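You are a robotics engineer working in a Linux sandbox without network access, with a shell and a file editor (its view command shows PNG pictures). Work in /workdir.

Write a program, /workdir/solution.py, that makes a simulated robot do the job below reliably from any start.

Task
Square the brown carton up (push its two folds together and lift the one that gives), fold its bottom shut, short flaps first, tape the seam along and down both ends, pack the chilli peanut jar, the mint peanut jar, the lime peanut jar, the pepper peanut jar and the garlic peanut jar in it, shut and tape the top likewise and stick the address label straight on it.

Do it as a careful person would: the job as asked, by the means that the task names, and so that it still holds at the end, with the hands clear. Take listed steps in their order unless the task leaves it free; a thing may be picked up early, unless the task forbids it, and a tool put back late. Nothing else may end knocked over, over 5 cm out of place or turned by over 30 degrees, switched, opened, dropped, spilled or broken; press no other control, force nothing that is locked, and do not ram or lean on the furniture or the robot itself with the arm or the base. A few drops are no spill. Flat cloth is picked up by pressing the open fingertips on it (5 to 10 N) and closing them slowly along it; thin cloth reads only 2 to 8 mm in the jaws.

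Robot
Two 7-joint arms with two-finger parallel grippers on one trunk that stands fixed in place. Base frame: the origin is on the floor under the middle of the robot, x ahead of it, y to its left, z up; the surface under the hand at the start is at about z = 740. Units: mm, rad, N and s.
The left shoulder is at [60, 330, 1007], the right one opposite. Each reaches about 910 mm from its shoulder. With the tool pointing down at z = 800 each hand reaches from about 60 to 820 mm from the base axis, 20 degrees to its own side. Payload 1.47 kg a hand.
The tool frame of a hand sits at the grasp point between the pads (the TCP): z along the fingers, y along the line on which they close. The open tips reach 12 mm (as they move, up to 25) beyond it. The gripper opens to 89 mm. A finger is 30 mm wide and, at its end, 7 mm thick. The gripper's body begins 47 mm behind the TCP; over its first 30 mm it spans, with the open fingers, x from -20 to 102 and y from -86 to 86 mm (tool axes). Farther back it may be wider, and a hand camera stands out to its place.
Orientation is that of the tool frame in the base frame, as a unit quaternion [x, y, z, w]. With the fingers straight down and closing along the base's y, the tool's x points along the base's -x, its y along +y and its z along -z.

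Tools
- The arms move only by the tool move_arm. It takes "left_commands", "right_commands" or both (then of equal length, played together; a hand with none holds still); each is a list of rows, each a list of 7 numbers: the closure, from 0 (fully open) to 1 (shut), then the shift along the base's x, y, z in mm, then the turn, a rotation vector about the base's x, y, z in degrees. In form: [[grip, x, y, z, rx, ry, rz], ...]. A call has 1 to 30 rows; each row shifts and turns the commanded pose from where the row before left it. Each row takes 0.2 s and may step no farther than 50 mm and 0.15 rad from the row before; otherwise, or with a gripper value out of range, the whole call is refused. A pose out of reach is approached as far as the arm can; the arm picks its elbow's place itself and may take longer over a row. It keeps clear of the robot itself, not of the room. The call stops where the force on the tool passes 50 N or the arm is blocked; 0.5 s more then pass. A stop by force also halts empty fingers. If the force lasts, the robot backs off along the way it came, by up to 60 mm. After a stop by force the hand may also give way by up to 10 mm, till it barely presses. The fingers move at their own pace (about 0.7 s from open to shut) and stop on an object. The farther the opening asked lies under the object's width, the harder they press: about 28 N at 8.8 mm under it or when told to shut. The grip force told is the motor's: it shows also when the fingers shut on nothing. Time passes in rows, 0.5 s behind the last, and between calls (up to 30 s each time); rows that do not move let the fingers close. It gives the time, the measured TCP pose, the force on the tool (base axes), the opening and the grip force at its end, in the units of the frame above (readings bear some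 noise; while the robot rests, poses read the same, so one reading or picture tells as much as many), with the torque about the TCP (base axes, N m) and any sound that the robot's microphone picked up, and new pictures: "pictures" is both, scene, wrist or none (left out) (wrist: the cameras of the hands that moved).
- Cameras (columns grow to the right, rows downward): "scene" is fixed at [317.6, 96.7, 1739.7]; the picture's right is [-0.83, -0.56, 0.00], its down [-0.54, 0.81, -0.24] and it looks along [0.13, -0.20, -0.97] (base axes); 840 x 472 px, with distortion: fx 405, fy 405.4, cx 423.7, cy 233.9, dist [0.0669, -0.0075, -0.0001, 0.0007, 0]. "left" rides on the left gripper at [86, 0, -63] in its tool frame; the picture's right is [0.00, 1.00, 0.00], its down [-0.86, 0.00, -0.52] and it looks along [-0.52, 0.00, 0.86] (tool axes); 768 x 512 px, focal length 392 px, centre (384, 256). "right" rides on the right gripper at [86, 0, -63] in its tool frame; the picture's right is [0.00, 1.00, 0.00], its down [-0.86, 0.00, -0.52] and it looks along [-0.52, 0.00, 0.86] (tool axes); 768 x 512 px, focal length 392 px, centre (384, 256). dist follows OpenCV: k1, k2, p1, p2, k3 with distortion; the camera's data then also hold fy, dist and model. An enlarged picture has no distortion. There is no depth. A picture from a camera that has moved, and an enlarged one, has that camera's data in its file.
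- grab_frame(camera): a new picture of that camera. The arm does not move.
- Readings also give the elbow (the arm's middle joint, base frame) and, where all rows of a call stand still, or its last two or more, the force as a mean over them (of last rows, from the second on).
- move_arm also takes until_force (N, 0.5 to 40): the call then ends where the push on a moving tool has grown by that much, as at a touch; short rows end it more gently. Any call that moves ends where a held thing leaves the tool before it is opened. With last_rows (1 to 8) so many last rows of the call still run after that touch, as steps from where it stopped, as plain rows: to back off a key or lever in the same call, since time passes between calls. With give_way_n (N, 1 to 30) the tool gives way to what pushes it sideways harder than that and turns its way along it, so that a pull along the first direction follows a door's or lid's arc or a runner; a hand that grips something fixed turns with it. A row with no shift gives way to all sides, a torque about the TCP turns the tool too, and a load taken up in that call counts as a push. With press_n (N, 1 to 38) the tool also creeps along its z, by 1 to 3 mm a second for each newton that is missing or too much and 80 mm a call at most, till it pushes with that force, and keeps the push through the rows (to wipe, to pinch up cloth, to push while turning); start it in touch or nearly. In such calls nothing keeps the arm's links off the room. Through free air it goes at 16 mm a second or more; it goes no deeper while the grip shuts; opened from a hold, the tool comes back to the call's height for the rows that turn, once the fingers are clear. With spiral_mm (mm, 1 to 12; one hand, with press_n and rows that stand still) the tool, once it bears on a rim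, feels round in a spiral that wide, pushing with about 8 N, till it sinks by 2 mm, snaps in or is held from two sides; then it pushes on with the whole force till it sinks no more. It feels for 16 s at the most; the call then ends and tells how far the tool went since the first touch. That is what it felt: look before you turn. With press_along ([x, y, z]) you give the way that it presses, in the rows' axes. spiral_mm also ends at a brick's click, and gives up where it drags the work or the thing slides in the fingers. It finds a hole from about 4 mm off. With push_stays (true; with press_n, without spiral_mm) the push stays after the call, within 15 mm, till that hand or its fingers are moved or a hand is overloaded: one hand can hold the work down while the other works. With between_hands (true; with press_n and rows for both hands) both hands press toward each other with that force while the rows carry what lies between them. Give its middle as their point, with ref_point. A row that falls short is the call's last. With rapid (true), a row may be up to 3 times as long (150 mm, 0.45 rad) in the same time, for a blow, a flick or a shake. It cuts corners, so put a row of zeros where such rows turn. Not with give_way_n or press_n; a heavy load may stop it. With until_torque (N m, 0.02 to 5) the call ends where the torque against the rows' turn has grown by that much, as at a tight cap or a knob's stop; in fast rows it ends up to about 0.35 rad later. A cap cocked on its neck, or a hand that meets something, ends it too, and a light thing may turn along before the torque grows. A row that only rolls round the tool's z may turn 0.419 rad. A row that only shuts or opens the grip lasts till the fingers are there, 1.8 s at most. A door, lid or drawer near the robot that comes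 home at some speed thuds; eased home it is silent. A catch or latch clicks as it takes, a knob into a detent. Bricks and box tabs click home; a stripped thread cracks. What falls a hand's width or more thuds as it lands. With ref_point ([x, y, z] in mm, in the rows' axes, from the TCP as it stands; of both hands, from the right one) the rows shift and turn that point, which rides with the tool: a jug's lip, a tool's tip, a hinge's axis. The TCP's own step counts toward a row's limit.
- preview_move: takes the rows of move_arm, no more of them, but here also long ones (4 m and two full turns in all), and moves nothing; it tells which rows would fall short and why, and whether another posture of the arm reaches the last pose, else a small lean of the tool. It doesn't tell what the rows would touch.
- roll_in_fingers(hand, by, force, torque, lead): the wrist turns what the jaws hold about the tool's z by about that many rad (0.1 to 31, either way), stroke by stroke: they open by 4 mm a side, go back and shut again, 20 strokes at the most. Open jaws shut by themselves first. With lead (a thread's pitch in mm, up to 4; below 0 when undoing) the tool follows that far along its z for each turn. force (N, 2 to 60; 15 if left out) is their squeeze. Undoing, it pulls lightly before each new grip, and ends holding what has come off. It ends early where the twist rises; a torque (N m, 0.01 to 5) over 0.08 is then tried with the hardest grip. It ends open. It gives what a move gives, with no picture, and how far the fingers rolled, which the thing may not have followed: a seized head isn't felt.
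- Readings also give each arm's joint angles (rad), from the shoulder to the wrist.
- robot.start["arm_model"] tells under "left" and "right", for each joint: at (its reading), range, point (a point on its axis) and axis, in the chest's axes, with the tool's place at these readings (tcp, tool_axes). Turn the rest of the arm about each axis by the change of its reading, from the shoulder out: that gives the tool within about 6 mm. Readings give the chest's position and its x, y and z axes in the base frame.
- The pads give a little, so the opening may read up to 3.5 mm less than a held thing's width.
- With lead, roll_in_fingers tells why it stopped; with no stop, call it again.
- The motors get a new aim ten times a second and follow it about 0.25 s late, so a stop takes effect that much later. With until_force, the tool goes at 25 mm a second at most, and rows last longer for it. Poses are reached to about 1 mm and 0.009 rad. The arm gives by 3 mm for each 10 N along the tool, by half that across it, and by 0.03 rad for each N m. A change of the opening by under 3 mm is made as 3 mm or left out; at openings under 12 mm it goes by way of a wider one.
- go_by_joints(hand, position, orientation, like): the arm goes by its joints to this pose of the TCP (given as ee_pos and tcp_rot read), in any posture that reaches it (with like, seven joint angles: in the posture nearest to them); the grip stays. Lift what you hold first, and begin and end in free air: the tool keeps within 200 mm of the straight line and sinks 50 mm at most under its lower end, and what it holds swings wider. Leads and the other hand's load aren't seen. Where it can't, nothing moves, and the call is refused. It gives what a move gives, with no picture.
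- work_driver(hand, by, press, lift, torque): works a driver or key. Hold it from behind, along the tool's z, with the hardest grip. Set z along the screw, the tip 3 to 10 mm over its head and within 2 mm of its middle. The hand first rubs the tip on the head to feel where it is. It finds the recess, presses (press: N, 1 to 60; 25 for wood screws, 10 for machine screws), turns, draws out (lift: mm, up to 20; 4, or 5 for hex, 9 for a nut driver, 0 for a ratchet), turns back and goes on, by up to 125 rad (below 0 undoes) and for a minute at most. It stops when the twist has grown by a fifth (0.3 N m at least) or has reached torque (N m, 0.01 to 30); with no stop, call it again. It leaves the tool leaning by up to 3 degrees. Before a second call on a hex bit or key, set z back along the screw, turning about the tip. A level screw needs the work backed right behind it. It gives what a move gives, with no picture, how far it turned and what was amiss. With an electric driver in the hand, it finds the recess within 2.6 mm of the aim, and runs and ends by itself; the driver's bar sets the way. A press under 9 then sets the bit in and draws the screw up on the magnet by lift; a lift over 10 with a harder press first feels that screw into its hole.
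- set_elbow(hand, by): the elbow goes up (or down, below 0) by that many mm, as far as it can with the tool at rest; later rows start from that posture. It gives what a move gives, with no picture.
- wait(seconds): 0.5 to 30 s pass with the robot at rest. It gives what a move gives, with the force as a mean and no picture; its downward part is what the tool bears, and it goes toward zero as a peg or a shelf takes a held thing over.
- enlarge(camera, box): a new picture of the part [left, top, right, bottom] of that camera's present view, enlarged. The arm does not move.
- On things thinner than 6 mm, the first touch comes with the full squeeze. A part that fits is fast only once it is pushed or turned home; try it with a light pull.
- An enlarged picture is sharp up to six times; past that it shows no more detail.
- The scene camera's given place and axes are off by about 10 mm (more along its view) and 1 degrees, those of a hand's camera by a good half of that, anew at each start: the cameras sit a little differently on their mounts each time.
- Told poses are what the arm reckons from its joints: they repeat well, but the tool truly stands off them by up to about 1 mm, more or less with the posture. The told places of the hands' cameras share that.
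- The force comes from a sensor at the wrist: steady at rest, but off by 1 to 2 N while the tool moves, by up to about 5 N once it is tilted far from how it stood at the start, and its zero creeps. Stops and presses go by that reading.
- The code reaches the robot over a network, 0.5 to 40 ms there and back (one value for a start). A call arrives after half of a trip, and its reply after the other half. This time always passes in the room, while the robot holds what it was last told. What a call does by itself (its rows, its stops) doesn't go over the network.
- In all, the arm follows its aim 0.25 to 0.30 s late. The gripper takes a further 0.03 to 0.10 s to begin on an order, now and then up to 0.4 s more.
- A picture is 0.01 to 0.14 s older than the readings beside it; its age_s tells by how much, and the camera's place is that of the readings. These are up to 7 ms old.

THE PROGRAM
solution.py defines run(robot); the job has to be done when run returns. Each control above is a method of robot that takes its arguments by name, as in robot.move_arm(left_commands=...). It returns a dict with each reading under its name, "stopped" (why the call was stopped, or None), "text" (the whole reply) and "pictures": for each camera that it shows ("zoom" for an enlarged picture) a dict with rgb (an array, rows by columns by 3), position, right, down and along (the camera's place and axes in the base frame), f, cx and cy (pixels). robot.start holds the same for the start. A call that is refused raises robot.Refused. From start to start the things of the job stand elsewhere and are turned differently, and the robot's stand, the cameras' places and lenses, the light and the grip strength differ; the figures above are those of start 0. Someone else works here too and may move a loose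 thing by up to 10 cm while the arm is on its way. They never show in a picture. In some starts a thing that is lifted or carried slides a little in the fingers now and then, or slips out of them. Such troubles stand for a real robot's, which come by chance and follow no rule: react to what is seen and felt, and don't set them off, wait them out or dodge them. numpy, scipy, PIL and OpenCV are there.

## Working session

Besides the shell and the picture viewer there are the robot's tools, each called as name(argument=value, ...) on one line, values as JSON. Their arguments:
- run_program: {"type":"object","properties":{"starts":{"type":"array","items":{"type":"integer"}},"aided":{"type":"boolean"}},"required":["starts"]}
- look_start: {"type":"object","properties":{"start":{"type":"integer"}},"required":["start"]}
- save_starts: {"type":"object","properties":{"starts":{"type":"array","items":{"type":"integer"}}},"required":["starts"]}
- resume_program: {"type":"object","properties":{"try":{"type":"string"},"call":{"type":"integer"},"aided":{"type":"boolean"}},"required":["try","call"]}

Start 0 reads:
time: 0.0
left_ee_pos: [417.4, 200.2, 1071.6]
left_tcp_rot: [-0.001, 1.0, 0.0, 0.0]
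left_contact_force: [0.0, 0.0, 0.0]
left_wrist_torque: [0.0, 0.0, 0.0]
left_grip_width: 89.0
left_finger_force: 0.1
left_joint angles: [0.466, -0.337, -0.098, 2.079, -0.033, 1.398, -2.761]
left_elbow: [20.1, 355.8, 1301.0]
right_ee_pos: [424.2, -184.9, 1038.5]
right_tcp_rot: [-0.001, 1.0, 0.0, 0.0]
right_contact_force: [0.0, 0.0, 0.0]
right_wrist_torque: [0.0, 0.0, 0.0]
right_grip_width: 89.0
right_finger_force: 0.0
right_joint angles: [1.421, -0.49, -0.848, 2.121, -0.368, 1.374, -2.431]
right_elbow: [82.9, -442.1, 1281.8]
chest position: [-0.0, -0.1, 1006.8]
chest axes: [[1.0, 0.0004, 0.0], [-0.0004, 1.0, 0.0], [0.0, 0.0, 1.0]]
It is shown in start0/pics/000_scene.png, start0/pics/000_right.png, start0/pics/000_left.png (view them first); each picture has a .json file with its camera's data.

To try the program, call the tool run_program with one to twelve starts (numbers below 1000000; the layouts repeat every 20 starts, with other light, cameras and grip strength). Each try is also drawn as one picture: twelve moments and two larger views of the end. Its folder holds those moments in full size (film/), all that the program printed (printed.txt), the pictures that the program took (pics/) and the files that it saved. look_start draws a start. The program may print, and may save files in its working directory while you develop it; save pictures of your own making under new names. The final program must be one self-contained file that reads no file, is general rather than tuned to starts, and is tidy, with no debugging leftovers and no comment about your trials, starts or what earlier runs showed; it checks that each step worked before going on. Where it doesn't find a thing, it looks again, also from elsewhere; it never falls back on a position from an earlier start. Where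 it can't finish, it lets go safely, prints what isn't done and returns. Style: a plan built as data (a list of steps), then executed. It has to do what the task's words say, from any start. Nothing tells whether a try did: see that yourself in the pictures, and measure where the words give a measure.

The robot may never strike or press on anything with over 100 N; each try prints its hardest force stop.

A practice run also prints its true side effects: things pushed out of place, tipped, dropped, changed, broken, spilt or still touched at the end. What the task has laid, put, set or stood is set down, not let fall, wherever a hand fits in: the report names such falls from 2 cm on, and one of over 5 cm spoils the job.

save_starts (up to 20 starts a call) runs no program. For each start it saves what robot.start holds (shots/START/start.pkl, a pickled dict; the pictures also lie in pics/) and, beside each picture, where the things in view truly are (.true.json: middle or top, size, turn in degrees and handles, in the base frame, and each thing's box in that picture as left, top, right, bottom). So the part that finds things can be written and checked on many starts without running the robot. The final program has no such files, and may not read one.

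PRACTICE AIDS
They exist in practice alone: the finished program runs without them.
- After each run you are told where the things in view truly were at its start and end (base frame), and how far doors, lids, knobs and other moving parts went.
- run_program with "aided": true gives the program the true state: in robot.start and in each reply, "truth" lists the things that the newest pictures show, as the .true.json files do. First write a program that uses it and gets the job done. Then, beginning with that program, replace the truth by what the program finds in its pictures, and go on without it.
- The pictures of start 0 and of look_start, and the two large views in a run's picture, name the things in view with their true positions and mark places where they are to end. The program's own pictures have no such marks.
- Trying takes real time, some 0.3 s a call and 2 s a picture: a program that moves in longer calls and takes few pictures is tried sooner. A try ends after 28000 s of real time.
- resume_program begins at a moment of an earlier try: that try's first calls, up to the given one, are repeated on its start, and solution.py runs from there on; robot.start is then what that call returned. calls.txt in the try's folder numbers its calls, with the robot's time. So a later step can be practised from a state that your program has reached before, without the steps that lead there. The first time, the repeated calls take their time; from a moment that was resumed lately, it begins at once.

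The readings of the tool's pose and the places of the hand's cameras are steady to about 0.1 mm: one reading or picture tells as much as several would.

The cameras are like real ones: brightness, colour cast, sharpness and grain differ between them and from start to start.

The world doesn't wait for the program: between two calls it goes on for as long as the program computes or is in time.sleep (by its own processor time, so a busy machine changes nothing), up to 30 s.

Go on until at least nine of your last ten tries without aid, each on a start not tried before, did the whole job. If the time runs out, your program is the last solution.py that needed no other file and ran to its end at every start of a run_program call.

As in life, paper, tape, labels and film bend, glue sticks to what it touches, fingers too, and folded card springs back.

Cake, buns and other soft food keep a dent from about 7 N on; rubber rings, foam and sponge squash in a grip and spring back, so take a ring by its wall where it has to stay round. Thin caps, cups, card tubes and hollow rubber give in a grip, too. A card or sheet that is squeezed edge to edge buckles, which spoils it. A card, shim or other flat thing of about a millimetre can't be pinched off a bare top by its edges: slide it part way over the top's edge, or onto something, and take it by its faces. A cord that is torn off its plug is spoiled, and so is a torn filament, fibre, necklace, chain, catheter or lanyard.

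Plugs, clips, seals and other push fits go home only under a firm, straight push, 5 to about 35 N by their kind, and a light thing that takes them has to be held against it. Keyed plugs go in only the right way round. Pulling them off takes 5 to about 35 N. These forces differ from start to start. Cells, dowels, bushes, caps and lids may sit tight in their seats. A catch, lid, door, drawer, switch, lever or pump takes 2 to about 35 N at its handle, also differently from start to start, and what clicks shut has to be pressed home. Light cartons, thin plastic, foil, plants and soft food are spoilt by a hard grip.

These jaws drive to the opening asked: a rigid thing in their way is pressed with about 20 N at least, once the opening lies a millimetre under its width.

```bash
cd /workdir; ls -laR . | head -50; cat start0/pics/*.json; nproc; free -g; python3 -V
```

```text
.:
total 16
drwxr-xr-x  4 agent agent 4096 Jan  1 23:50 .
drwxr-xr-x 22 root  root  4096 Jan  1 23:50 ..
drwxr-xr-x  2 agent agent 4096 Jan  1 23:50 pics
drwxr-xr-x  3 agent agent 4096 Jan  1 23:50 start0

./pics:
total 8
drwxr-xr-x 2 agent agent 4096 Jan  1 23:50 .
drwxr-xr-x 4 agent agent 4096 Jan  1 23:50 ..

./start0:
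total 12
drwxr-xr-x 3 agent agent 4096 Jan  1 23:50 .
drwxr-xr-x 4 agent agent 4096 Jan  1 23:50 ..
drwxr-xr-x 2 agent agent 4096 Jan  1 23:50 pics

./start0/pics:
total 1412
drwxr-xr-x 2 agent agent   4096 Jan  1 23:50 .
drwxr-xr-x 3 agent agent   4096 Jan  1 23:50 ..
-rw-r--r-- 1 agent agent    190 Jan  1  1970 000_left.json
-rw-r--r-- 1 agent agent 478116 Jan  1  1970 000_left.png
-rw-r--r-- 1 agent agent    192 Jan  1  1970 000_right.json
-rw-r--r-- 1 agent agent 475184 Jan  1  1970 000_right.png
-rw-r--r-- 1 agent agent    274 Jan  1  1970 000_scene.json
-rw-r--r-- 1 agent agent 466359 Jan  1  1970 000_scene.png
{"position": [331.4, 200.7, 1135.3], "right": [0.0005, 1.0, 0.0003], "down": [0.8557, -0.0006, 0.5174], "along": [0.5174, 0.0, -0.8557], "f": 391.6, "cx": 384.0, "cy": 256.0, "age_s": 0.037}{"position": [339.6, -185.3, 1102.5], "right": [0.0006, 1.0, 0.0006], "down": [0.856, -0.0009, 0.5171], "along": [0.5171, 0.0002, -0.856], "f": 391.6, "cx": 384.0, "cy": 256.0, "age_s": 0.024}{"position": [317.6, 96.7, 1739.7], "right": [-0.8306, -0.5569, 0.0], "down": [-0.5405, 0.806, -0.2413], "along": [0.1344, -0.2004, -0.9705], "f": 405.0, "cx": 423.7, "cy": 233.9, "fy": 405.4, "dist": [0.0669, -0.0075, -0.0001, 0.0007, 0], "model": "radial", "age_s": 0.021}2
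               total        used        free      shared  buff/cache   available
Mem:               3           0           3           0           0           3
Swap:              0           0           0
Python 3.13.15
```

View /workdir/start0/pics/000_scene.png

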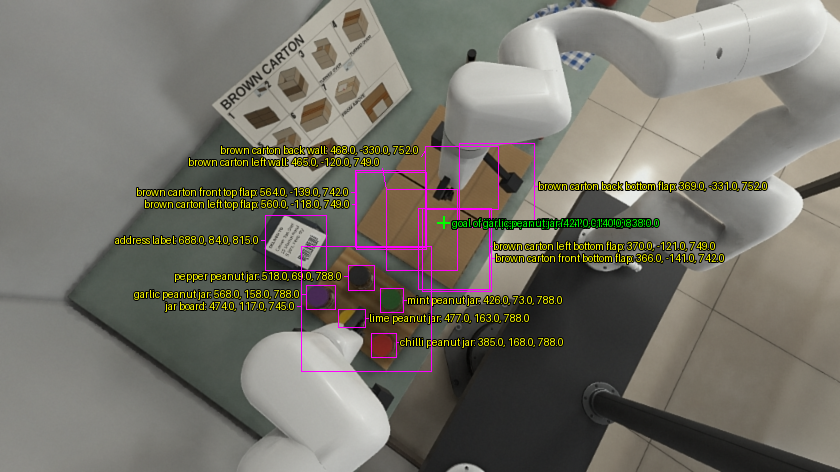

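View /workdir/start0/pics/000_left.png

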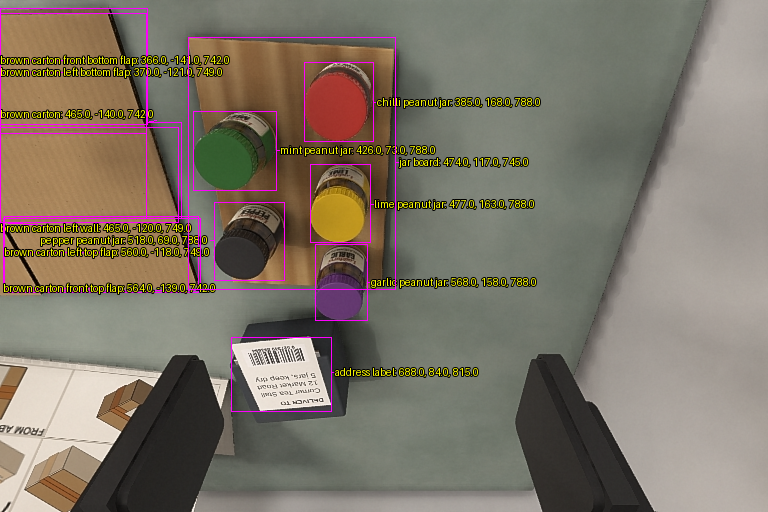

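View /workdir/start0/pics/000_right.png

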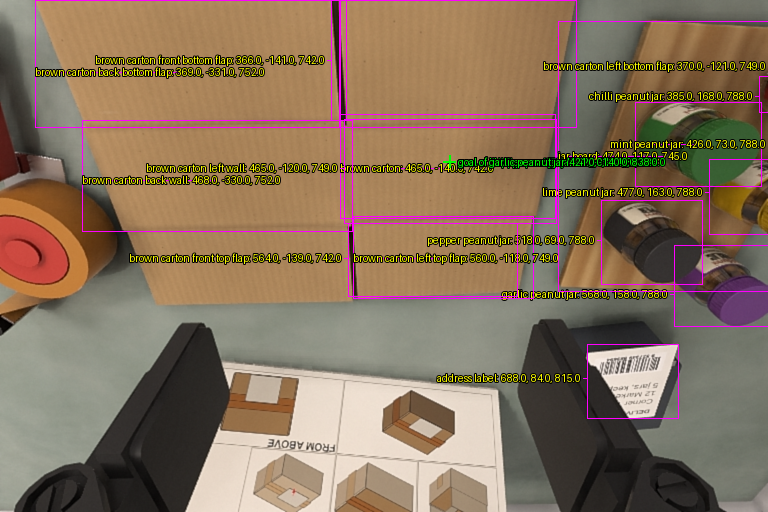

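save_starts(starts=[0,1,2,3,4,5,6,7,8,9,10,11,12,13,14,15,16,17,18,19])

```text
shots/0: start.pkl, pics/000_scene.true.json, pics/000_right.true.json, pics/000_left.true.json
shots/1: start.pkl, pics/000_scene.true.json, pics/000_right.true.json, pics/000_left.true.json
shots/2: start.pkl, pics/000_scene.true.json, pics/000_right.true.json, pics/000_left.true.json
shots/3: start.pkl, pics/000_scene.true.json, pics/000_right.true.json, pics/000_left.true.json
shots/4: start.pkl, pics/000_scene.true.json, pics/000_right.true.json, pics/000_left.true.json
shots/5: start.pkl, pics/000_scene.true.json, pics/000_right.true.json, pics/000_left.true.json
shots/6: start.pkl, pics/000_scene.true.json, pics/000_right.true.json, pics/000_left.true.json
shots/7: start.pkl, pics/000_scene.true.json, pics/000_right.true.json, pics/000_left.true.json
shots/8: start.pkl, pics/000_scene.true.json, pics/000_right.true.json, pics/000_left.true.json
shots/9: start.pkl, pics/000_scene.true.json, pics/000_right.true.json, pics/000_left.true.json
shots/10: start.pkl, pics/000_scene.true.json, pics/000_right.true.json, pics/000_left.true.json
shots/11: start.pkl, pics/000_scene.true.json, pics/000_right.true.json, pics/000_left.true.json
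shots/12: start.pkl, pics/000_scene.true.json, pics/000_right.true.json, pics/000_left.true.json
shots/13: start.pkl, pics/000_scene.true.json, pics/000_right.true.json, pics/000_left.true.json
shots/14: start.pkl, pics/000_scene.true.json, pics/000_right.true.json, pics/000_left.true.json
shots/15: start.pkl, pics/000_scene.true.json, pics/000_right.true.json, pics/000_left.true.json
shots/16: start.pkl, pics/000_scene.true.json, pics/000_right.true.json, pics/000_left.true.json
shots/17: start.pkl, pics/000_scene.true.json, pics/000_right.true.json, pics/000_left.true.json
shots/18: start.pkl, pics/000_scene.true.json, pics/000_right.true.json, pics/000_left.true.json
shots/19: start.pkl, pics/000_scene.true.json, pics/000_right.true.json, pics/000_left.true.json
```

```bash
cd /workdir; ls -R shots/0; cat shots/0/pics/000_scene.true.json; echo; cat shots/0/pics/000_right.true.json; echo; python3 -c "
import pickle
d=pickle.load(open('shots/0/start.pkl','rb'))
for k,v in d.items():
    if k=='pictures':
        for c,p in v.items(): print(c,{a:(b if a!='rgb' else b.shape) for a,b in p.items()})
    else: print(k,v)
"; pip list 2>/dev/null
```

```text
shots/0:
pics
start.pkl

shots/0/pics:
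000_left.json
000_left.png
000_left.true.json
000_right.json
000_right.png
000_right.true.json
000_scene.json
000_scene.png
000_scene.true.json
{"time_s": 0.0, "things": [{"name": "brown carton", "centre": [465.0, -140.0, 742.0], "size": [230.0, 101.0, 4.0], "yaw": -89.0, "tilt": 0, "foot_top_z": [740.0, 743.0]}, {"name": "chilli peanut jar", "centre": [385.0, 168.0, 788.0], "size": [52.0, 52.0, 76.0], "yaw": -102.0, "tilt": 0, "foot_top_z": [750.0, 826.0], "box": [371, 333, 396, 357]}, {"name": "brown carton inside", "top": [421.0, -140.0, 838.0], "size": [218.0, 178.0], "yaw": -89.0}, {"name": "mint peanut jar", "centre": [426.0, 73.0, 788.0], "size": [52.0, 52.0, 76.0], "yaw": -93.0, "tilt": 0, "foot_top_z": [750.0, 826.0], "box": [380, 288, 403, 312]}, {"name": "lime peanut jar", "centre": [477.0, 163.0, 788.0], "size": [52.0, 52.0, 76.0], "yaw": -84.0, "tilt": 0, "foot_top_z": [750.0, 826.0], "box": [338, 309, 365, 327]}, {"name": "pepper peanut jar", "centre": [518.0, 69.0, 788.0], "size": [52.0, 52.0, 76.0], "yaw": -102.0, "tilt": 0, "foot_top_z": [750.0, 826.0], "box": [348, 265, 374, 290]}, {"name": "garlic peanut jar", "centre": [568.0, 158.0, 788.0], "size": [52.0, 52.0, 76.0], "yaw": -93.0, "tilt": 0, "foot_top_z": [750.0, 826.0], "box": [306, 285, 335, 309]}, {"name": "address label", "centre": [688.0, 84.0, 815.0], "size": [91.0, 114.0, 0.0], "yaw": -83.0, "tilt": 0, "foot_top_z": [814.0, 816.0], "box": [265, 215, 326, 270]}, {"name": "brown carton left wall", "centre": [465.0, -120.0, 749.0], "moves": "turns", "axis": [-1.0, -0.01, 0.0], "pivot": [466.0, -215.0, 751.0], "now": 2.0, "shut_open": [90.0, 0.0], "box": [386, 189, 457, 270]}, {"name": "brown carton left bottom flap", "centre": [370.0, -121.0, 749.0], "handles": [[331.0, -152.0, 750.0]], "moves":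 "turns", "axis": [0.01, -1.0, 0.03], "pivot": [418.0, -120.0, 749.0], "now": 0.0, "shut_open": [90.0, 0.0], "box": [418, 208, 489, 289]}, {"name": "brown carton front bottom flap", "centre": [366.0, -141.0, 742.0], "handles": [[326.0, -104.0, 742.0]], "moves": "turns", "axis": [-0.01, 1.0, 0.0], "pivot": [415.0, -140.0, 742.0], "now": 0.0, "shut_open": [90.0, 0.0], "box": [422, 208, 491, 291]}, {"name": "brown carton back wall", "centre": [468.0, -330.0, 752.0], "moves": "turns", "axis": [-1.0, -0.01, 0.0], "pivot": [469.0, -445.0, 750.0], "now": 178.0, "shut_open": [90.0, 0.0], "box": [425, 146, 498, 209]}, {"name": "brown carton back bottom flap", "centre": [369.0, -331.0, 752.0], "handles": [[329.0, -369.0, 752.0]], "moves": "turns", "axis": [0.01, -1.0, 0.0], "pivot": [417.0, -330.0, 752.0], "now": 0.0, "shut_open": [90.0, 0.0], "box": [459, 143, 534, 227]}, {"name": "brown carton left top flap", "centre": [560.0, -118.0, 749.0], "handles": [[600.0, -118.0, 749.0]], "moves": "turns", "axis": [-0.01, 1.0, -0.03], "pivot": [512.0, -119.0, 749.0], "now": 0.0, "shut_open": [90.0, 0.0], "box": [356, 172, 426, 249]}, {"name": "brown carton front top flap", "centre": [564.0, -139.0, 742.0], "handles": [[604.0, -138.0, 742.0]], "moves": "turns", "axis": [0.01, -1.0, 0.0], "pivot": [516.0, -139.0, 742.0], "now": 0.0, "shut_open": [90.0, 0.0], "box": [355, 170, 425, 247]}, {"name": "jar board", "centre": [474.0, 117.0, 745.0], "size": [180.0, 260.0, 10.0], "yaw": -93.0, "tilt": 0, "foot_top_z": [740.0, 750.0], "box": [301, 246, 431, 371]}]}
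{"time_s": 0.0, "things": [{"name": "brown carton", "centre": [465.0, -140.0, 742.0], "size": [230.0, 101.0, 4.0], "yaw": -89.0, "tilt": 0, "foot_top_z": [740.0, 743.0], "box": [340, 114, 555, 218]}, {"name": "chilli peanut jar", "centre": [385.0, 168.0, 788.0], "size": [52.0, 52.0, 76.0], "yaw": -102.0, "tilt": 0, "foot_top_z": [750.0, 826.0], "box": [759, 76, 768, 112]}, {"name": "brown carton inside", "top": [421.0, -140.0, 838.0], "size": [218.0, 178.0], "yaw": -89.0}, {"name": "mint peanut jar", "centre": [426.0, 73.0, 788.0], "size": [52.0, 52.0, 76.0], "yaw": -93.0, "tilt": 0, "foot_top_z": [750.0, 826.0], "box": [635, 102, 761, 186]}, {"name": "lime peanut jar", "centre": [477.0, 163.0, 788.0], "size": [52.0, 52.0, 76.0], "yaw": -84.0, "tilt": 0, "foot_top_z": [750.0, 826.0], "box": [709, 159, 768, 234]}, {"name": "pepper peanut jar", "centre": [518.0, 69.0, 788.0], "size": [52.0, 52.0, 76.0], "yaw": -102.0, "tilt": 0, "foot_top_z": [750.0, 826.0], "box": [601, 200, 702, 284]}, {"name": "garlic peanut jar", "centre": [568.0, 158.0, 788.0], "size": [52.0, 52.0, 76.0], "yaw": -93.0, "tilt": 0, "foot_top_z": [750.0, 826.0], "box": [674, 245, 768, 326]}, {"name": "address label", "centre": [688.0, 84.0, 815.0], "size": [91.0, 114.0, 0.0], "yaw": -83.0, "tilt": 0, "foot_top_z": [814.0, 816.0], "box": [587, 344, 678, 418]}, {"name": "brown carton left wall", "centre": [465.0, -120.0, 749.0], "moves": "turns", "axis": [-1.0, -0.01, 0.0], "pivot": [466.0, -215.0, 751.0], "now": 2.0, "shut_open": [90.0, 0.0], "box": [344, 119, 556, 223]}, {"name": "brown carton left bottom flap", "centre": [370.0, -121.0, 749.0], "handles": [[331.0, -152.0, 750.0]], "moves": "turns", "axis": [0.01, -1.0, 0.03], "pivot": [418.0, -120.0, 749.0], "now": 0.0, "shut_open": [90.0, 0.0], "box":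 [339, 0, 576, 127]}, {"name": "brown carton front bottom flap", "centre": [366.0, -141.0, 742.0], "handles": [[326.0, -104.0, 742.0]], "moves": "turns", "axis": [-0.01, 1.0, 0.0], "pivot": [415.0, -140.0, 742.0], "now": 0.0, "shut_open": [90.0, 0.0], "box": [331, 0, 346, 120]}, {"name": "brown carton back wall", "centre": [468.0, -330.0, 752.0], "moves": "turns", "axis": [-1.0, -0.01, 0.0], "pivot": [469.0, -445.0, 750.0], "now": 178.0, "shut_open": [90.0, 0.0], "box": [82, 120, 352, 231]}, {"name": "brown carton back bottom flap", "centre": [369.0, -331.0, 752.0], "handles": [[329.0, -369.0, 752.0]], "moves": "turns", "axis": [0.01, -1.0, 0.0], "pivot": [417.0, -330.0, 752.0], "now": 0.0, "shut_open": [90.0, 0.0], "box": [35, 0, 340, 127]}, {"name": "brown carton left top flap", "centre": [560.0, -118.0, 749.0], "handles": [[600.0, -118.0, 749.0]], "moves": "turns", "axis": [-0.01, 1.0, -0.03], "pivot": [512.0, -119.0, 749.0], "now": 0.0, "shut_open": [90.0, 0.0], "box": [353, 216, 533, 298]}, {"name": "brown carton front top flap", "centre": [564.0, -139.0, 742.0], "handles": [[604.0, -138.0, 742.0]], "moves": "turns", "axis": [0.01, -1.0, 0.0], "pivot": [516.0, -139.0, 742.0], "now": 0.0, "shut_open": [90.0, 0.0], "box": [348, 223, 517, 296]}, {"name": "jar board", "centre": [474.0, 117.0, 745.0], "size": [180.0, 260.0, 10.0], "yaw": -93.0, "tilt": 0, "foot_top_z": [740.0, 750.0], "box": [558, 21, 768, 291]}]}
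stopped None
text time: 0.0
left_ee_pos: [417.4, 200.2, 1071.6]
left_tcp_rot: [-0.001, 1.0, 0.0, 0.0]
left_contact_force: [0.0, 0.0, 0.0]
left_wrist_torque: [0.0, 0.0, 0.0]
left_grip_width: 89.0
left_finger_force: 0.1
left_joint angles: [0.466, -0.337, -0.098, 2.079, -0.033, 1.398, -2.761]
left_elbow: [20.1, 355.8, 1301.0]
right_ee_pos: [424.2, -184.9, 1038.5]
right_tcp_rot: [-0.001, 1.0, 0.0, 0.0]
right_contact_force: [0.0, 0.0, 0.0]
right_wrist_torque: [0.0, 0.0, 0.0]
right_grip_width: 89.0
right_finger_force: 0.0
right_joint angles: [1.421, -0.49, -0.848, 2.121, -0.368, 1.374, -2.431]
right_elbow: [82.9, -442.1, 1281.8]
chest position: [-0.0, -0.1, 1006.8]
chest axes: [[1.0, 0.0004, 0.0], [-0.0004, 1.0, 0.0], [0.0, 0.0, 1.0]]
time 0.0
left_ee_pos [417.4, 200.2, 1071.6]
left_tcp_rot [-0.001, 1.0, 0.0, 0.0]
left_contact_force [0.0, 0.0, 0.0]
left_wrist_torque [0.0, 0.0, 0.0]
left_grip_width 89.0
left_finger_force 0.1
left_joint angles [0.466, -0.337, -0.098, 2.079, -0.033, 1.398, -2.761]
left_elbow [20.1, 355.8, 1301.0]
right_ee_pos [424.2, -184.9, 1038.5]
right_tcp_rot [-0.001, 1.0, 0.0, 0.0]
right_contact_force [0.0, 0.0, 0.0]
right_wrist_torque [0.0, 0.0, 0.0]
right_grip_width 89.0
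right_finger_force 0.0
right_joint angles [1.421, -0.49, -0.848, 2.121, -0.368, 1.374, -2.431]
right_elbow [82.9, -442.1, 1281.8]
chest position [-0.0, -0.1, 1006.8]
chest axes [[1.0, 0.0004, 0.0], [-0.0004, 1.0, 0.0], [0.0, 0.0, 1.0]]
scene {'position': array([ 317.6,   96.7, 1739.7]), 'right': array([-0.8306, -0.5569,  0.    ]), 'down': array([-0.5405,  0.806 , -0.2413]), 'along': array([ 0.1344, -0.2004, -0.9705]), 'f': 405.0, 'cx': 423.7, 'cy': 233.9, 'fy': 405.4, 'dist': array([ 0.0669, -0.0075, -0.0001,  0.0007,  0.    ]), 'model': 'radial', 'age_s': 0.021, 'rgb': (472, 840, 3)}
right {'position': array([ 339.6, -185.3, 1102.5]), 'right': array([6.e-04, 1.e+00, 6.e-04]), 'down': array([ 0.856 , -0.0009,  0.5171]), 'along': array([ 5.171e-01,  2.000e-04, -8.560e-01]), 'f': 391.6, 'cx': 384.0, 'cy': 256.0, 'age_s': 0.024, 'rgb': (512, 768, 3)}
left {'position': array([ 331.4,  200.7, 1135.3]), 'right': array([5.e-04, 1.e+00, 3.e-04]), 'down': array([ 8.557e-01, -6.000e-04,  5.174e-01]), 'along': array([ 0.5174,  0.    , -0.8557]), 'f': 391.6, 'cx': 384.0, 'cy': 256.0, 'age_s': 0.037, 'rgb': (512, 768, 3)}
arm_model {'left': {'at': [0.46653, -0.33615, -0.09791, 2.07834, -0.03281, 1.39731, -2.76129], 'range': [[-3.05433, 3.05433], [-2.02458, 2.05949], [-3.05433, 3.05433], [-0.05236, 3.15905], [-3.05433, 3.05433], [-1.65806, 3.10669], [-3.05433, 3.05433]], 'point': [[60.0, 330.0, 0.0], [60.0, 330.0, 0.0], [-26.3, 373.5, 276.6], [20.1, 355.9, 293.8], [346.8, 228.3, 311.2], [346.8, 228.3, 311.2], [417.4, 200.1, 214.3]], 'axis': [[0.0, 0.0, -1.0], [0.4497, 0.8932, 0.0], [0.2946, -0.1483, -0.9441], [0.3651, 0.9304, -0.0323], [-0.915, 0.365, 0.172], [0.3706, 0.9288, 0.0], [-0.0005, 0.0002, 1.0]], 'slides': [False, False, False, False, False, False, False], 'tcp': [417.5, 200.0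, 64.5], 'tool_axes': [[-1.0, -0.0007, -0.0005], [-0.0007, 1.0, -0.0002], [0.0005, -0.0002, -1.0]]}, 'right': {'at': [1.4207, -0.48956, -0.8484, 2.12145, -0.36774, 1.37288, -2.43194], 'range': [[-3.05433, 3.05433], [-2.02458, 2.05949], [-3.05433, 3.05433], [-0.05236, 3.15905], [-3.05433, 3.05433], [-1.65806, 3.10669], [-3.05433, 3.05433]], 'point': [[60.0, -330.0, 0.0], [60.0, -330.0, 0.0], [39.4, -466.2, 258.6], [82.9, -441.8, 274.9], [366.5, -234.7, 278.4], [366.5, -234.7, 278.4], [424.1, -185.2, 181.4]], 'axis': [[0.0, 0.0, 1.0], [-0.9887, 0.1496, 0.0], [-0.0703, -0.465, 0.8825], [-0.5548, 0.7535, 0.3528], [0.7433, 0.6394, -0.1967], [-0.6521, 0.7582, 0.0003], [-0.0003, 0.0001, -1.0]], 'slides': [False, False, False, False, False, False, False], 'tcp': [424.0, -185.1, 31.6], 'tool_axes': [[-1.0, -0.0006, 0.0003], [-0.0006, 1.0, 0.0001], [-0.0003, 0.0001, -1.0]]}}
```

View /workdir/shots/0/pics/000_scene.png

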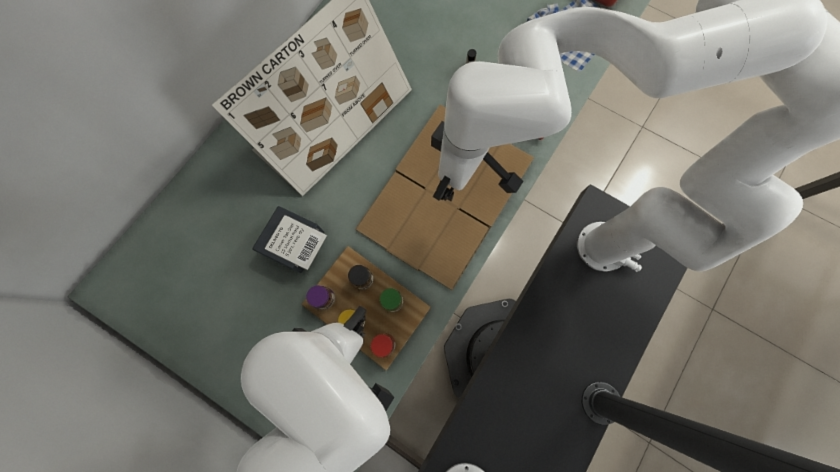

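```bash
cd /workdir; mkdir -p my; cat > my/mont.py <<'E'
import sys,cv2,numpy as np
def mont(files,out,cols=2,w=None):
    ims=[cv2.imread(f) if isinstance(f,str) else f for f in files]
    if w: ims=[cv2.resize(i,(w,int(i.shape[0]*w/i.shape[1])),interpolation=cv2.INTER_AREA) for i in ims]
    H=max(i.shape[0] for i in ims);W=max(i.shape[1] for i in ims)
    rows=(len(ims)+cols-1)//cols
    M=np.zeros((rows*H,cols*W,3),np.uint8)
    for k,i in enumerate(ims):
        M[k//cols*H:k//cols*H+i.shape[0],k%cols*W:k%cols*W+i.shape[1]]=i
    cv2.imwrite(out,M)
if __name__=='__main__':
    mont(sys.argv[4:],sys.argv[1],int(sys.argv[2]),int(sys.argv[3]) or None)
E
python3 my/mont.py my/a.png 3 640 $(for i in 1 2 3 4 5 6 7 8 9 10 11 12; do echo shots/$i/pics/000_scene.png; done)
python3 - <<'E'
import json,pickle
for s in range(20):
    T={}
    for c in ['scene','left','right']:
        for t in json.load(open(f'shots/{s}/pics/000_{c}.true.json'))['things']: T[t['name']]=t
    d=pickle.load(open(f'shots/{s}/start.pkl','rb'))
    print(s,d['left_ee_pos'],d['right_ee_pos'],d['chest position'],d['pictures']['scene']['position'])
    for n,t in T.items():
        if 'moves' in t: continue
        print('    ',n,t.get('centre',t.get('top')),t['size'],t['yaw'])
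E
```

```text
0 [417.4, 200.2, 1071.6] [424.2, -184.9, 1038.5] [-0.0, -0.1, 1006.8] [ 317.6   96.7 1739.7]
     brown carton [465.0, -140.0, 742.0] [230.0, 101.0, 4.0] -89.0
     chilli peanut jar [385.0, 168.0, 788.0] [52.0, 52.0, 76.0] -102.0
     brown carton inside [421.0, -140.0, 838.0] [218.0, 178.0] -89.0
     mint peanut jar [426.0, 73.0, 788.0] [52.0, 52.0, 76.0] -93.0
     lime peanut jar [477.0, 163.0, 788.0] [52.0, 52.0, 76.0] -84.0
     pepper peanut jar [518.0, 69.0, 788.0] [52.0, 52.0, 76.0] -102.0
     garlic peanut jar [568.0, 158.0, 788.0] [52.0, 52.0, 76.0] -93.0
     address label [688.0, 84.0, 815.0] [91.0, 114.0, 0.0] -83.0
     jar board [474.0, 117.0, 745.0] [180.0, 260.0, 10.0] -93.0
1 [357.4, 161.2, 1096.9] [441.7, -138.1, 1030.3] [0.1, -0.1, 1007.1] [ 341.9  -95.7 1773.2]
     brown carton [506.0, -117.0, 742.0] [230.0, 101.0, 4.0] -86.0
     chilli peanut jar [387.0, 189.0, 788.0] [52.0, 52.0, 76.0] -108.0
     brown carton inside [462.0, -119.0, 838.0] [218.0, 178.0] -86.0
     mint peanut jar [418.0, 91.0, 788.0] [52.0, 52.0, 76.0] -99.0
     lime peanut jar [478.0, 175.0, 788.0] [52.0, 52.0, 76.0] -90.0
     pepper peanut jar [509.0, 77.0, 788.0] [52.0, 52.0, 76.0] -108.0
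     garlic peanut jar [569.0, 161.0, 788.0] [52.0, 52.0, 76.0] -99.0
     address label [690.0, 71.0, 815.0] [91.0, 114.0, 0.0] -91.0
2 [348.2, 179.0, 1116.7] [434.2, -161.3, 1057.1] [-0.1, -0.1, 1006.8] [ 334.6 -145.4 1768.2]
     brown carton [467.0, -127.0, 742.0] [230.0, 101.0, 4.0] -84.0
     chilli peanut jar [382.0, 171.0, 788.0] [52.0, 52.0, 76.0] -105.0
     brown carton inside [422.0, -132.0, 838.0] [218.0, 178.0] -84.0
     mint peanut jar [418.0, 74.0, 788.0] [52.0, 52.0, 76.0] -96.0
     lime peanut jar [473.0, 161.0, 788.0] [52.0, 52.0, 76.0] -87.0
     pepper peanut jar [509.0, 65.0, 788.0] [52.0, 52.0, 76.0] -105.0
     garlic peanut jar [565.0, 151.0, 788.0] [52.0, 52.0, 76.0] -96.0
     address label [697.0, 82.0, 815.0] [91.0, 114.0, 0.0] -84.0
3 [341.8, 191.4, 1124.5] [380.2, -93.1, 1066.8] [-0.0, 0.0, 1006.9] [ 167.1  -77.4 2099.7]
     brown carton [448.0, -147.0, 742.0] [230.0, 101.0, 4.0] -100.0
     chilli peanut jar [373.0, 166.0, 788.0] [52.0, 52.0, 76.0] -99.0
     brown carton inside [404.0, -139.0, 838.0] [218.0, 178.0] -100.0
     mint peanut jar [419.0, 74.0, 788.0] [52.0, 52.0, 76.0] -90.0
     lime peanut jar [465.0, 166.0, 788.0] [52.0, 52.0, 76.0] -81.0
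     pepper peanut jar [511.0, 74.0, 788.0] [52.0, 52.0, 76.0] -99.0
     garlic peanut jar [557.0, 166.0, 788.0] [52.0, 52.0, 76.0] -90.0
     address label [683.0, 87.0, 815.0] [91.0, 114.0, 0.0] -87.0
     jar board [465.0, 120.0, 745.0] [180.0, 260.0, 10.0] -90.0
4 [405.4, 223.5, 1073.4] [380.1, -95.1, 1098.2] [-0.0, -0.0, 1007.1] [  26.8  -17.4 2051.8]
     brown carton [490.0, -135.0, 742.0] [230.0, 101.0, 4.0] -79.0
     chilli peanut jar [373.0, 177.0, 788.0] [52.0, 52.0, 76.0] -105.0
     brown carton inside [446.0, -144.0, 838.0] [218.0, 178.0] -79.0
     mint peanut jar [409.0, 81.0, 788.0] [52.0, 52.0, 76.0] -96.0
     lime peanut jar [464.0, 168.0, 788.0] [52.0, 52.0, 76.0] -87.0
     pepper peanut jar [501.0, 72.0, 788.0] [52.0, 52.0, 76.0] -105.0
     garlic peanut jar [556.0, 159.0, 788.0] [52.0, 52.0, 76.0] -96.0
     address label [681.0, 124.0, 815.0] [91.0, 114.0, 0.0] -91.0
     jar board [459.0, 122.0, 745.0] [180.0, 260.0, 10.0] -96.0
     label feeder [707.0, 123.0, 777.0] [120.0, 118.0, 75.0] -91.0
5 [412.7, 208.9, 1026.4] [420.3, -193.3, 1020.5] [0.2, -0.1, 1007.0] [ 335.7  107.3 1772.8]
     brown carton [506.0, -149.0, 742.0] [230.0, 101.0, 4.0] -85.0
     chilli peanut jar [363.0, 168.0, 788.0] [52.0, 52.0, 76.0] -98.0
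     brown carton inside [462.0, -153.0, 838.0] [218.0, 178.0] -85.0
     mint peanut jar [411.0, 77.0, 788.0] [52.0, 52.0, 76.0] -89.0
     lime peanut jar [455.0, 171.0, 788.0] [52.0, 52.0, 76.0] -80.0
     pepper peanut jar [503.0, 80.0, 788.0] [52.0, 52.0, 76.0] -98.0
     garlic peanut jar [547.0, 173.0, 788.0] [52.0, 52.0, 76.0] -89.0
     address label [696.0, 90.0, 815.0] [91.0, 114.0, 0.0] -98.0
     jar board [456.0, 125.0, 745.0] [180.0, 260.0, 10.0] -89.0
6 [404.2, 226.1, 1033.8] [370.5, -126.5, 1096.5] [0.1, -0.1, 1006.9] [ 329.5   26.3 1760. ]
     brown carton [448.0, -125.0, 742.0] [230.0, 101.0, 4.0] -79.0
     chilli peanut jar [353.0, 171.0, 788.0] [52.0, 52.0, 76.0] -101.0
     brown carton inside [404.0, -133.0, 838.0] [218.0, 178.0] -79.0
     mint peanut jar [395.0, 77.0, 788.0] [52.0, 52.0, 76.0] -92.0
     lime peanut jar [445.0, 168.0, 788.0] [52.0, 52.0, 76.0] -83.0
     pepper peanut jar [487.0, 74.0, 788.0] [52.0, 52.0, 76.0] -101.0
     garlic peanut jar [537.0, 164.0, 788.0] [52.0, 52.0, 76.0] -92.0
     address label [691.0, 98.0, 815.0] [91.0, 114.0, 0.0] -87.0
     jar board [443.0, 122.0, 745.0] [180.0, 260.0, 10.0] -92.0
7 [453.8, 281.4, 1028.7] [432.8, -161.9, 1027.8] [-0.1, -0.1, 1007.1] [ 303.8 -108.4 1801. ]
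     brown carton [500.0, -157.0, 742.0] [230.0, 101.0, 4.0] -89.0
     chilli peanut jar [369.0, 176.0, 788.0] [52.0, 52.0, 76.0] -106.0
     brown carton inside [455.0, -158.0, 838.0] [218.0, 178.0] -89.0
     mint peanut jar [404.0, 79.0, 788.0] [52.0, 52.0, 76.0] -97.0
     lime peanut jar [461.0, 165.0, 788.0] [52.0, 52.0, 76.0] -88.0
     pepper peanut jar [495.0, 69.0, 788.0] [52.0, 52.0, 76.0] -106.0
     garlic peanut jar [552.0, 154.0, 788.0] [52.0, 52.0, 76.0] -97.0
     address label [683.0, 86.0, 815.0] [91.0, 114.0, 0.0] -84.0
     jar board [455.0, 120.0, 745.0] [180.0, 260.0, 10.0] -97.0
8 [397.3, 237.7, 1093.2] [439.5, -145.7, 1054.4] [0.1, 0.0, 1006.9] [ 331.5   17.4 1809.2]
     brown carton [444.0, -131.0, 742.0] [230.0, 101.0, 4.0] -84.0
     chilli peanut jar [347.0, 170.0, 788.0] [52.0, 52.0, 76.0] -102.0
     brown carton inside [399.0, -135.0, 838.0] [218.0, 178.0] -84.0
     mint peanut jar [389.0, 76.0, 788.0] [52.0, 52.0, 76.0] -93.0
     lime peanut jar [439.0, 166.0, 788.0] [52.0, 52.0, 76.0] -84.0
     pepper peanut jar [481.0, 72.0, 788.0] [52.0, 52.0, 76.0] -102.0
     garlic peanut jar [531.0, 162.0, 788.0] [52.0, 52.0, 76.0] -93.0
     address label [673.0, 81.0, 815.0] [91.0, 114.0, 0.0] -96.0
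9 [391.3, 247.2, 1086.9] [373.0, -117.0, 1098.5] [0.2, -0.3, 1006.9] [  58.3   16.2 2085.3]
     brown carton [469.0, -143.0, 742.0] [230.0, 101.0, 4.0] -87.0
     chilli peanut jar [374.0, 161.0, 788.0] [52.0, 52.0, 76.0] -97.0
     brown carton inside [424.0, -145.0, 838.0] [218.0, 178.0] -87.0
     mint peanut jar [423.0, 71.0, 788.0] [52.0, 52.0, 76.0] -88.0
     lime peanut jar [466.0, 164.0, 788.0] [52.0, 52.0, 76.0] -79.0
     pepper peanut jar [515.0, 74.0, 788.0] [52.0, 52.0, 76.0] -97.0
     garlic peanut jar [558.0, 167.0, 788.0] [52.0, 52.0, 76.0] -88.0
     address label [682.0, 132.0, 815.0] [91.0, 114.0, 0.0] -108.0
     jar board [467.0, 118.0, 745.0] [180.0, 260.0, 10.0] -88.0
10 [334.0, 204.7, 1130.6] [441.5, -137.7, 1058.5] [0.1, -0.2, 1007.2] [ 211.3  -74.  1748.6]
     brown carton [477.0, -149.0, 742.0] [230.0, 101.0, 4.0] -65.0
     chilli peanut jar [372.0, 175.0, 788.0] [52.0, 52.0, 76.0] -103.0
     brown carton inside [436.0, -168.0, 838.0] [218.0, 178.0] -65.0
     mint peanut jar [411.0, 80.0, 788.0] [52.0, 52.0, 76.0] -94.0
     lime peanut jar [464.0, 168.0, 788.0] [52.0, 52.0, 76.0] -85.0
     pepper peanut jar [503.0, 73.0, 788.0] [52.0, 52.0, 76.0] -103.0
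     garlic peanut jar [556.0, 161.0, 788.0] [52.0, 52.0, 76.0] -94.0
     address label [694.0, 107.0, 815.0] [91.0, 114.0, 0.0] -114.0
11 [396.0, 240.2, 1044.4] [373.0, -118.2, 1078.5] [-0.1, 0.1, 1007.0] [ 359.6 -137.9 1793.5]
     brown carton [483.0, -135.0, 742.0] [230.0, 101.0, 4.0] -77.0
     chilli peanut jar [364.0, 183.0, 788.0] [52.0, 52.0, 76.0] -106.0
     brown carton inside [439.0, -145.0, 838.0] [218.0, 178.0] -77.0
     mint peanut jar [399.0, 86.0, 788.0] [52.0, 52.0, 76.0] -97.0
     lime peanut jar [456.0, 171.0, 788.0] [52.0, 52.0, 76.0] -88.0
     pepper peanut jar [490.0, 75.0, 788.0] [52.0, 52.0, 76.0] -106.0
     garlic peanut jar [547.0, 160.0, 788.0] [52.0, 52.0, 76.0] -97.0
     address label [702.0, 68.0, 815.0] [91.0, 114.0, 0.0] -88.0
     jar board [450.0, 126.0, 745.0] [180.0, 260.0, 10.0] -97.0
12 [387.5, 252.3, 1103.4] [427.8, -177.3, 1051.8] [-0.1, 0.1, 1007.0] [ 293.3   88.  1758.6]
     brown carton [493.0, -118.0, 742.0] [230.0, 101.0, 4.0] -90.0
     chilli peanut jar [362.0, 178.0, 788.0] [52.0, 52.0, 76.0] -101.0
     brown carton inside [448.0, -118.0, 838.0] [218.0, 178.0] -90.0
     mint peanut jar [404.0, 84.0, 788.0] [52.0, 52.0, 76.0] -92.0
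     lime peanut jar [454.0, 174.0, 788.0] [52.0, 52.0, 76.0] -83.0
     pepper peanut jar [496.0, 80.0, 788.0] [52.0, 52.0, 76.0] -101.0
     garlic peanut jar [546.0, 170.0, 788.0] [52.0, 52.0, 76.0] -92.0
     address label [699.0, 108.0, 815.0] [91.0, 114.0, 0.0] -58.0
13 [408.6, 217.6, 1036.4] [439.1, -144.8, 1029.3] [0.1, 0.0, 1006.9] [ 172.9   43.5 1717.7]
     brown carton [463.0, -138.0, 742.0] [230.0, 101.0, 4.0] -101.0
     chilli peanut jar [377.0, 159.0, 788.0] [52.0, 52.0, 76.0] -96.0
     brown carton inside [419.0, -130.0, 838.0] [218.0, 178.0] -101.0
     mint peanut jar [428.0, 70.0, 788.0] [52.0, 52.0, 76.0] -87.0
     lime peanut jar [469.0, 164.0, 788.0] [52.0, 52.0, 76.0] -78.0
     pepper peanut jar [520.0, 75.0, 788.0] [52.0, 52.0, 76.0] -96.0
     garlic peanut jar [561.0, 169.0, 788.0] [52.0, 52.0, 76.0] -87.0
     address label [669.0, 78.0, 815.0] [91.0, 114.0, 0.0] -81.0
     jar board [471.0, 118.0, 745.0] [180.0, 260.0, 10.0] -87.0
14 [418.6, 197.2, 1082.3] [427.3, -180.1, 1074.3] [0.1, -0.1, 1007.2] [ 223.3   63.6 1731.1]
     brown carton [452.0, -151.0, 742.0] [230.0, 101.0, 4.0] -76.0
     chilli peanut jar [343.0, 166.0, 788.0] [52.0, 52.0, 76.0] -99.0
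     brown carton inside [409.0, -161.0, 838.0] [218.0, 178.0] -76.0
     mint peanut jar [389.0, 74.0, 788.0] [52.0, 52.0, 76.0] -90.0
     lime peanut jar [435.0, 166.0, 788.0] [52.0, 52.0, 76.0] -81.0
     pepper peanut jar [481.0, 74.0, 788.0] [52.0, 52.0, 76.0] -99.0
     garlic peanut jar [527.0, 166.0, 788.0] [52.0, 52.0, 76.0] -90.0
     address label [695.0, 72.0, 815.0] [91.0, 114.0, 0.0] -90.0
     jar board [435.0, 120.0, 745.0] [180.0, 260.0, 10.0] -90.0
15 [351.7, 172.8, 1128.9] [361.2, -151.0, 1129.4] [0.1, -0.0, 1007.1] [ 287.    99.9 1738.5]
     brown carton [475.0, -125.0, 742.0] [230.0, 101.0, 4.0] -90.0
     chilli peanut jar [373.0, 166.0, 788.0] [52.0, 52.0, 76.0] -99.0
     brown carton inside [430.0, -125.0, 838.0] [218.0, 178.0] -90.0
     mint peanut jar [419.0, 74.0, 788.0] [52.0, 52.0, 76.0] -90.0
     lime peanut jar [465.0, 166.0, 788.0] [52.0, 52.0, 76.0] -81.0
     pepper peanut jar [511.0, 74.0, 788.0] [52.0, 52.0, 76.0] -99.0
     garlic peanut jar [557.0, 166.0, 788.0] [52.0, 52.0, 76.0] -90.0
     address label [669.0, 85.0, 815.0] [91.0, 114.0, 0.0] -90.0
     jar board [465.0, 120.0, 745.0] [180.0, 260.0, 10.0] -90.0
16 [353.3, 167.6, 1110.0] [381.7, -86.7, 1091.7] [-0.1, 0.1, 1006.9] [  -2.4  -37.3 2039. ]
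     brown carton [475.0, -125.0, 742.0] [230.0, 101.0, 4.0] -90.0
     chilli peanut jar [373.0, 166.0, 788.0] [52.0, 52.0, 76.0] -99.0
     brown carton inside [430.0, -125.0, 838.0] [218.0, 178.0] -90.0
     mint peanut jar [419.0, 74.0, 788.0] [52.0, 52.0, 76.0] -90.0
     lime peanut jar [465.0, 166.0, 788.0] [52.0, 52.0, 76.0] -81.0
     pepper peanut jar [511.0, 74.0, 788.0] [52.0, 52.0, 76.0] -99.0
     garlic peanut jar [557.0, 166.0, 788.0] [52.0, 52.0, 76.0] -90.0
     address label [669.0, 85.0, 815.0] [91.0, 114.0, 0.0] -90.0
     jar board [465.0, 120.0, 745.0] [180.0, 260.0, 10.0] -90.0
17 [406.1, 222.2, 1111.2] [442.9, -134.2, 1041.7] [-0.2, 0.1, 1007.2] [ 280.    20.8 1765.1]
     brown carton [475.0, -125.0, 742.0] [230.0, 101.0, 4.0] -90.0
     chilli peanut jar [373.0, 166.0, 788.0] [52.0, 52.0, 76.0] -99.0
     brown carton inside [430.0, -125.0, 838.0] [218.0, 178.0] -90.0
     mint peanut jar [419.0, 74.0, 788.0] [52.0, 52.0, 76.0] -90.0
     lime peanut jar [465.0, 166.0, 788.0] [52.0, 52.0, 76.0] -81.0
     pepper peanut jar [511.0, 74.0, 788.0] [52.0, 52.0, 76.0] -99.0
     garlic peanut jar [557.0, 166.0, 788.0] [52.0, 52.0, 76.0] -90.0
     address label [669.0, 85.0, 815.0] [91.0, 114.0, 0.0] -90.0
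18 [389.6, 250.7, 1064.4] [368.9, -130.9, 1087.9] [0.0, 0.1, 1007.1] [ 156.9   40.3 2106.8]
     brown carton [475.0, -125.0, 742.0] [230.0, 101.0, 4.0] -90.0
     chilli peanut jar [373.0, 166.0, 788.0] [52.0, 52.0, 76.0] -99.0
     brown carton inside [430.0, -125.0, 838.0] [218.0, 178.0] -90.0
     mint peanut jar [419.0, 74.0, 788.0] [52.0, 52.0, 76.0] -90.0
     lime peanut jar [465.0, 166.0, 788.0] [52.0, 52.0, 76.0] -81.0
     pepper peanut jar [511.0, 74.0, 788.0] [52.0, 52.0, 76.0] -99.0
     garlic peanut jar [557.0, 166.0, 788.0] [52.0, 52.0, 76.0] -90.0
     address label [669.0, 85.0, 815.0] [91.0, 114.0, 0.0] -90.0
     jar board [465.0, 120.0, 745.0] [180.0, 260.0, 10.0] -90.0
19 [386.7, 254.1, 1064.0] [372.3, -121.5, 1088.8] [-0.0, 0.2, 1007.1] [ 326.9  -37.5 1792.1]
     brown carton [475.0, -125.0, 742.0] [230.0, 101.0, 4.0] -90.0
     chilli peanut jar [373.0, 166.0, 788.0] [52.0, 52.0, 76.0] -99.0
     brown carton inside [430.0, -125.0, 838.0] [218.0, 178.0] -90.0
     mint peanut jar [419.0, 74.0, 788.0] [52.0, 52.0, 76.0] -90.0
     lime peanut jar [465.0, 166.0, 788.0] [52.0, 52.0, 76.0] -81.0
     pepper peanut jar [511.0, 74.0, 788.0] [52.0, 52.0, 76.0] -99.0
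     garlic peanut jar [557.0, 166.0, 788.0] [52.0, 52.0, 76.0] -90.0
     address label [669.0, 85.0, 815.0] [91.0, 114.0, 0.0] -90.0
     jar board [465.0, 120.0, 745.0] [180.0, 260.0, 10.0] -90.0
```

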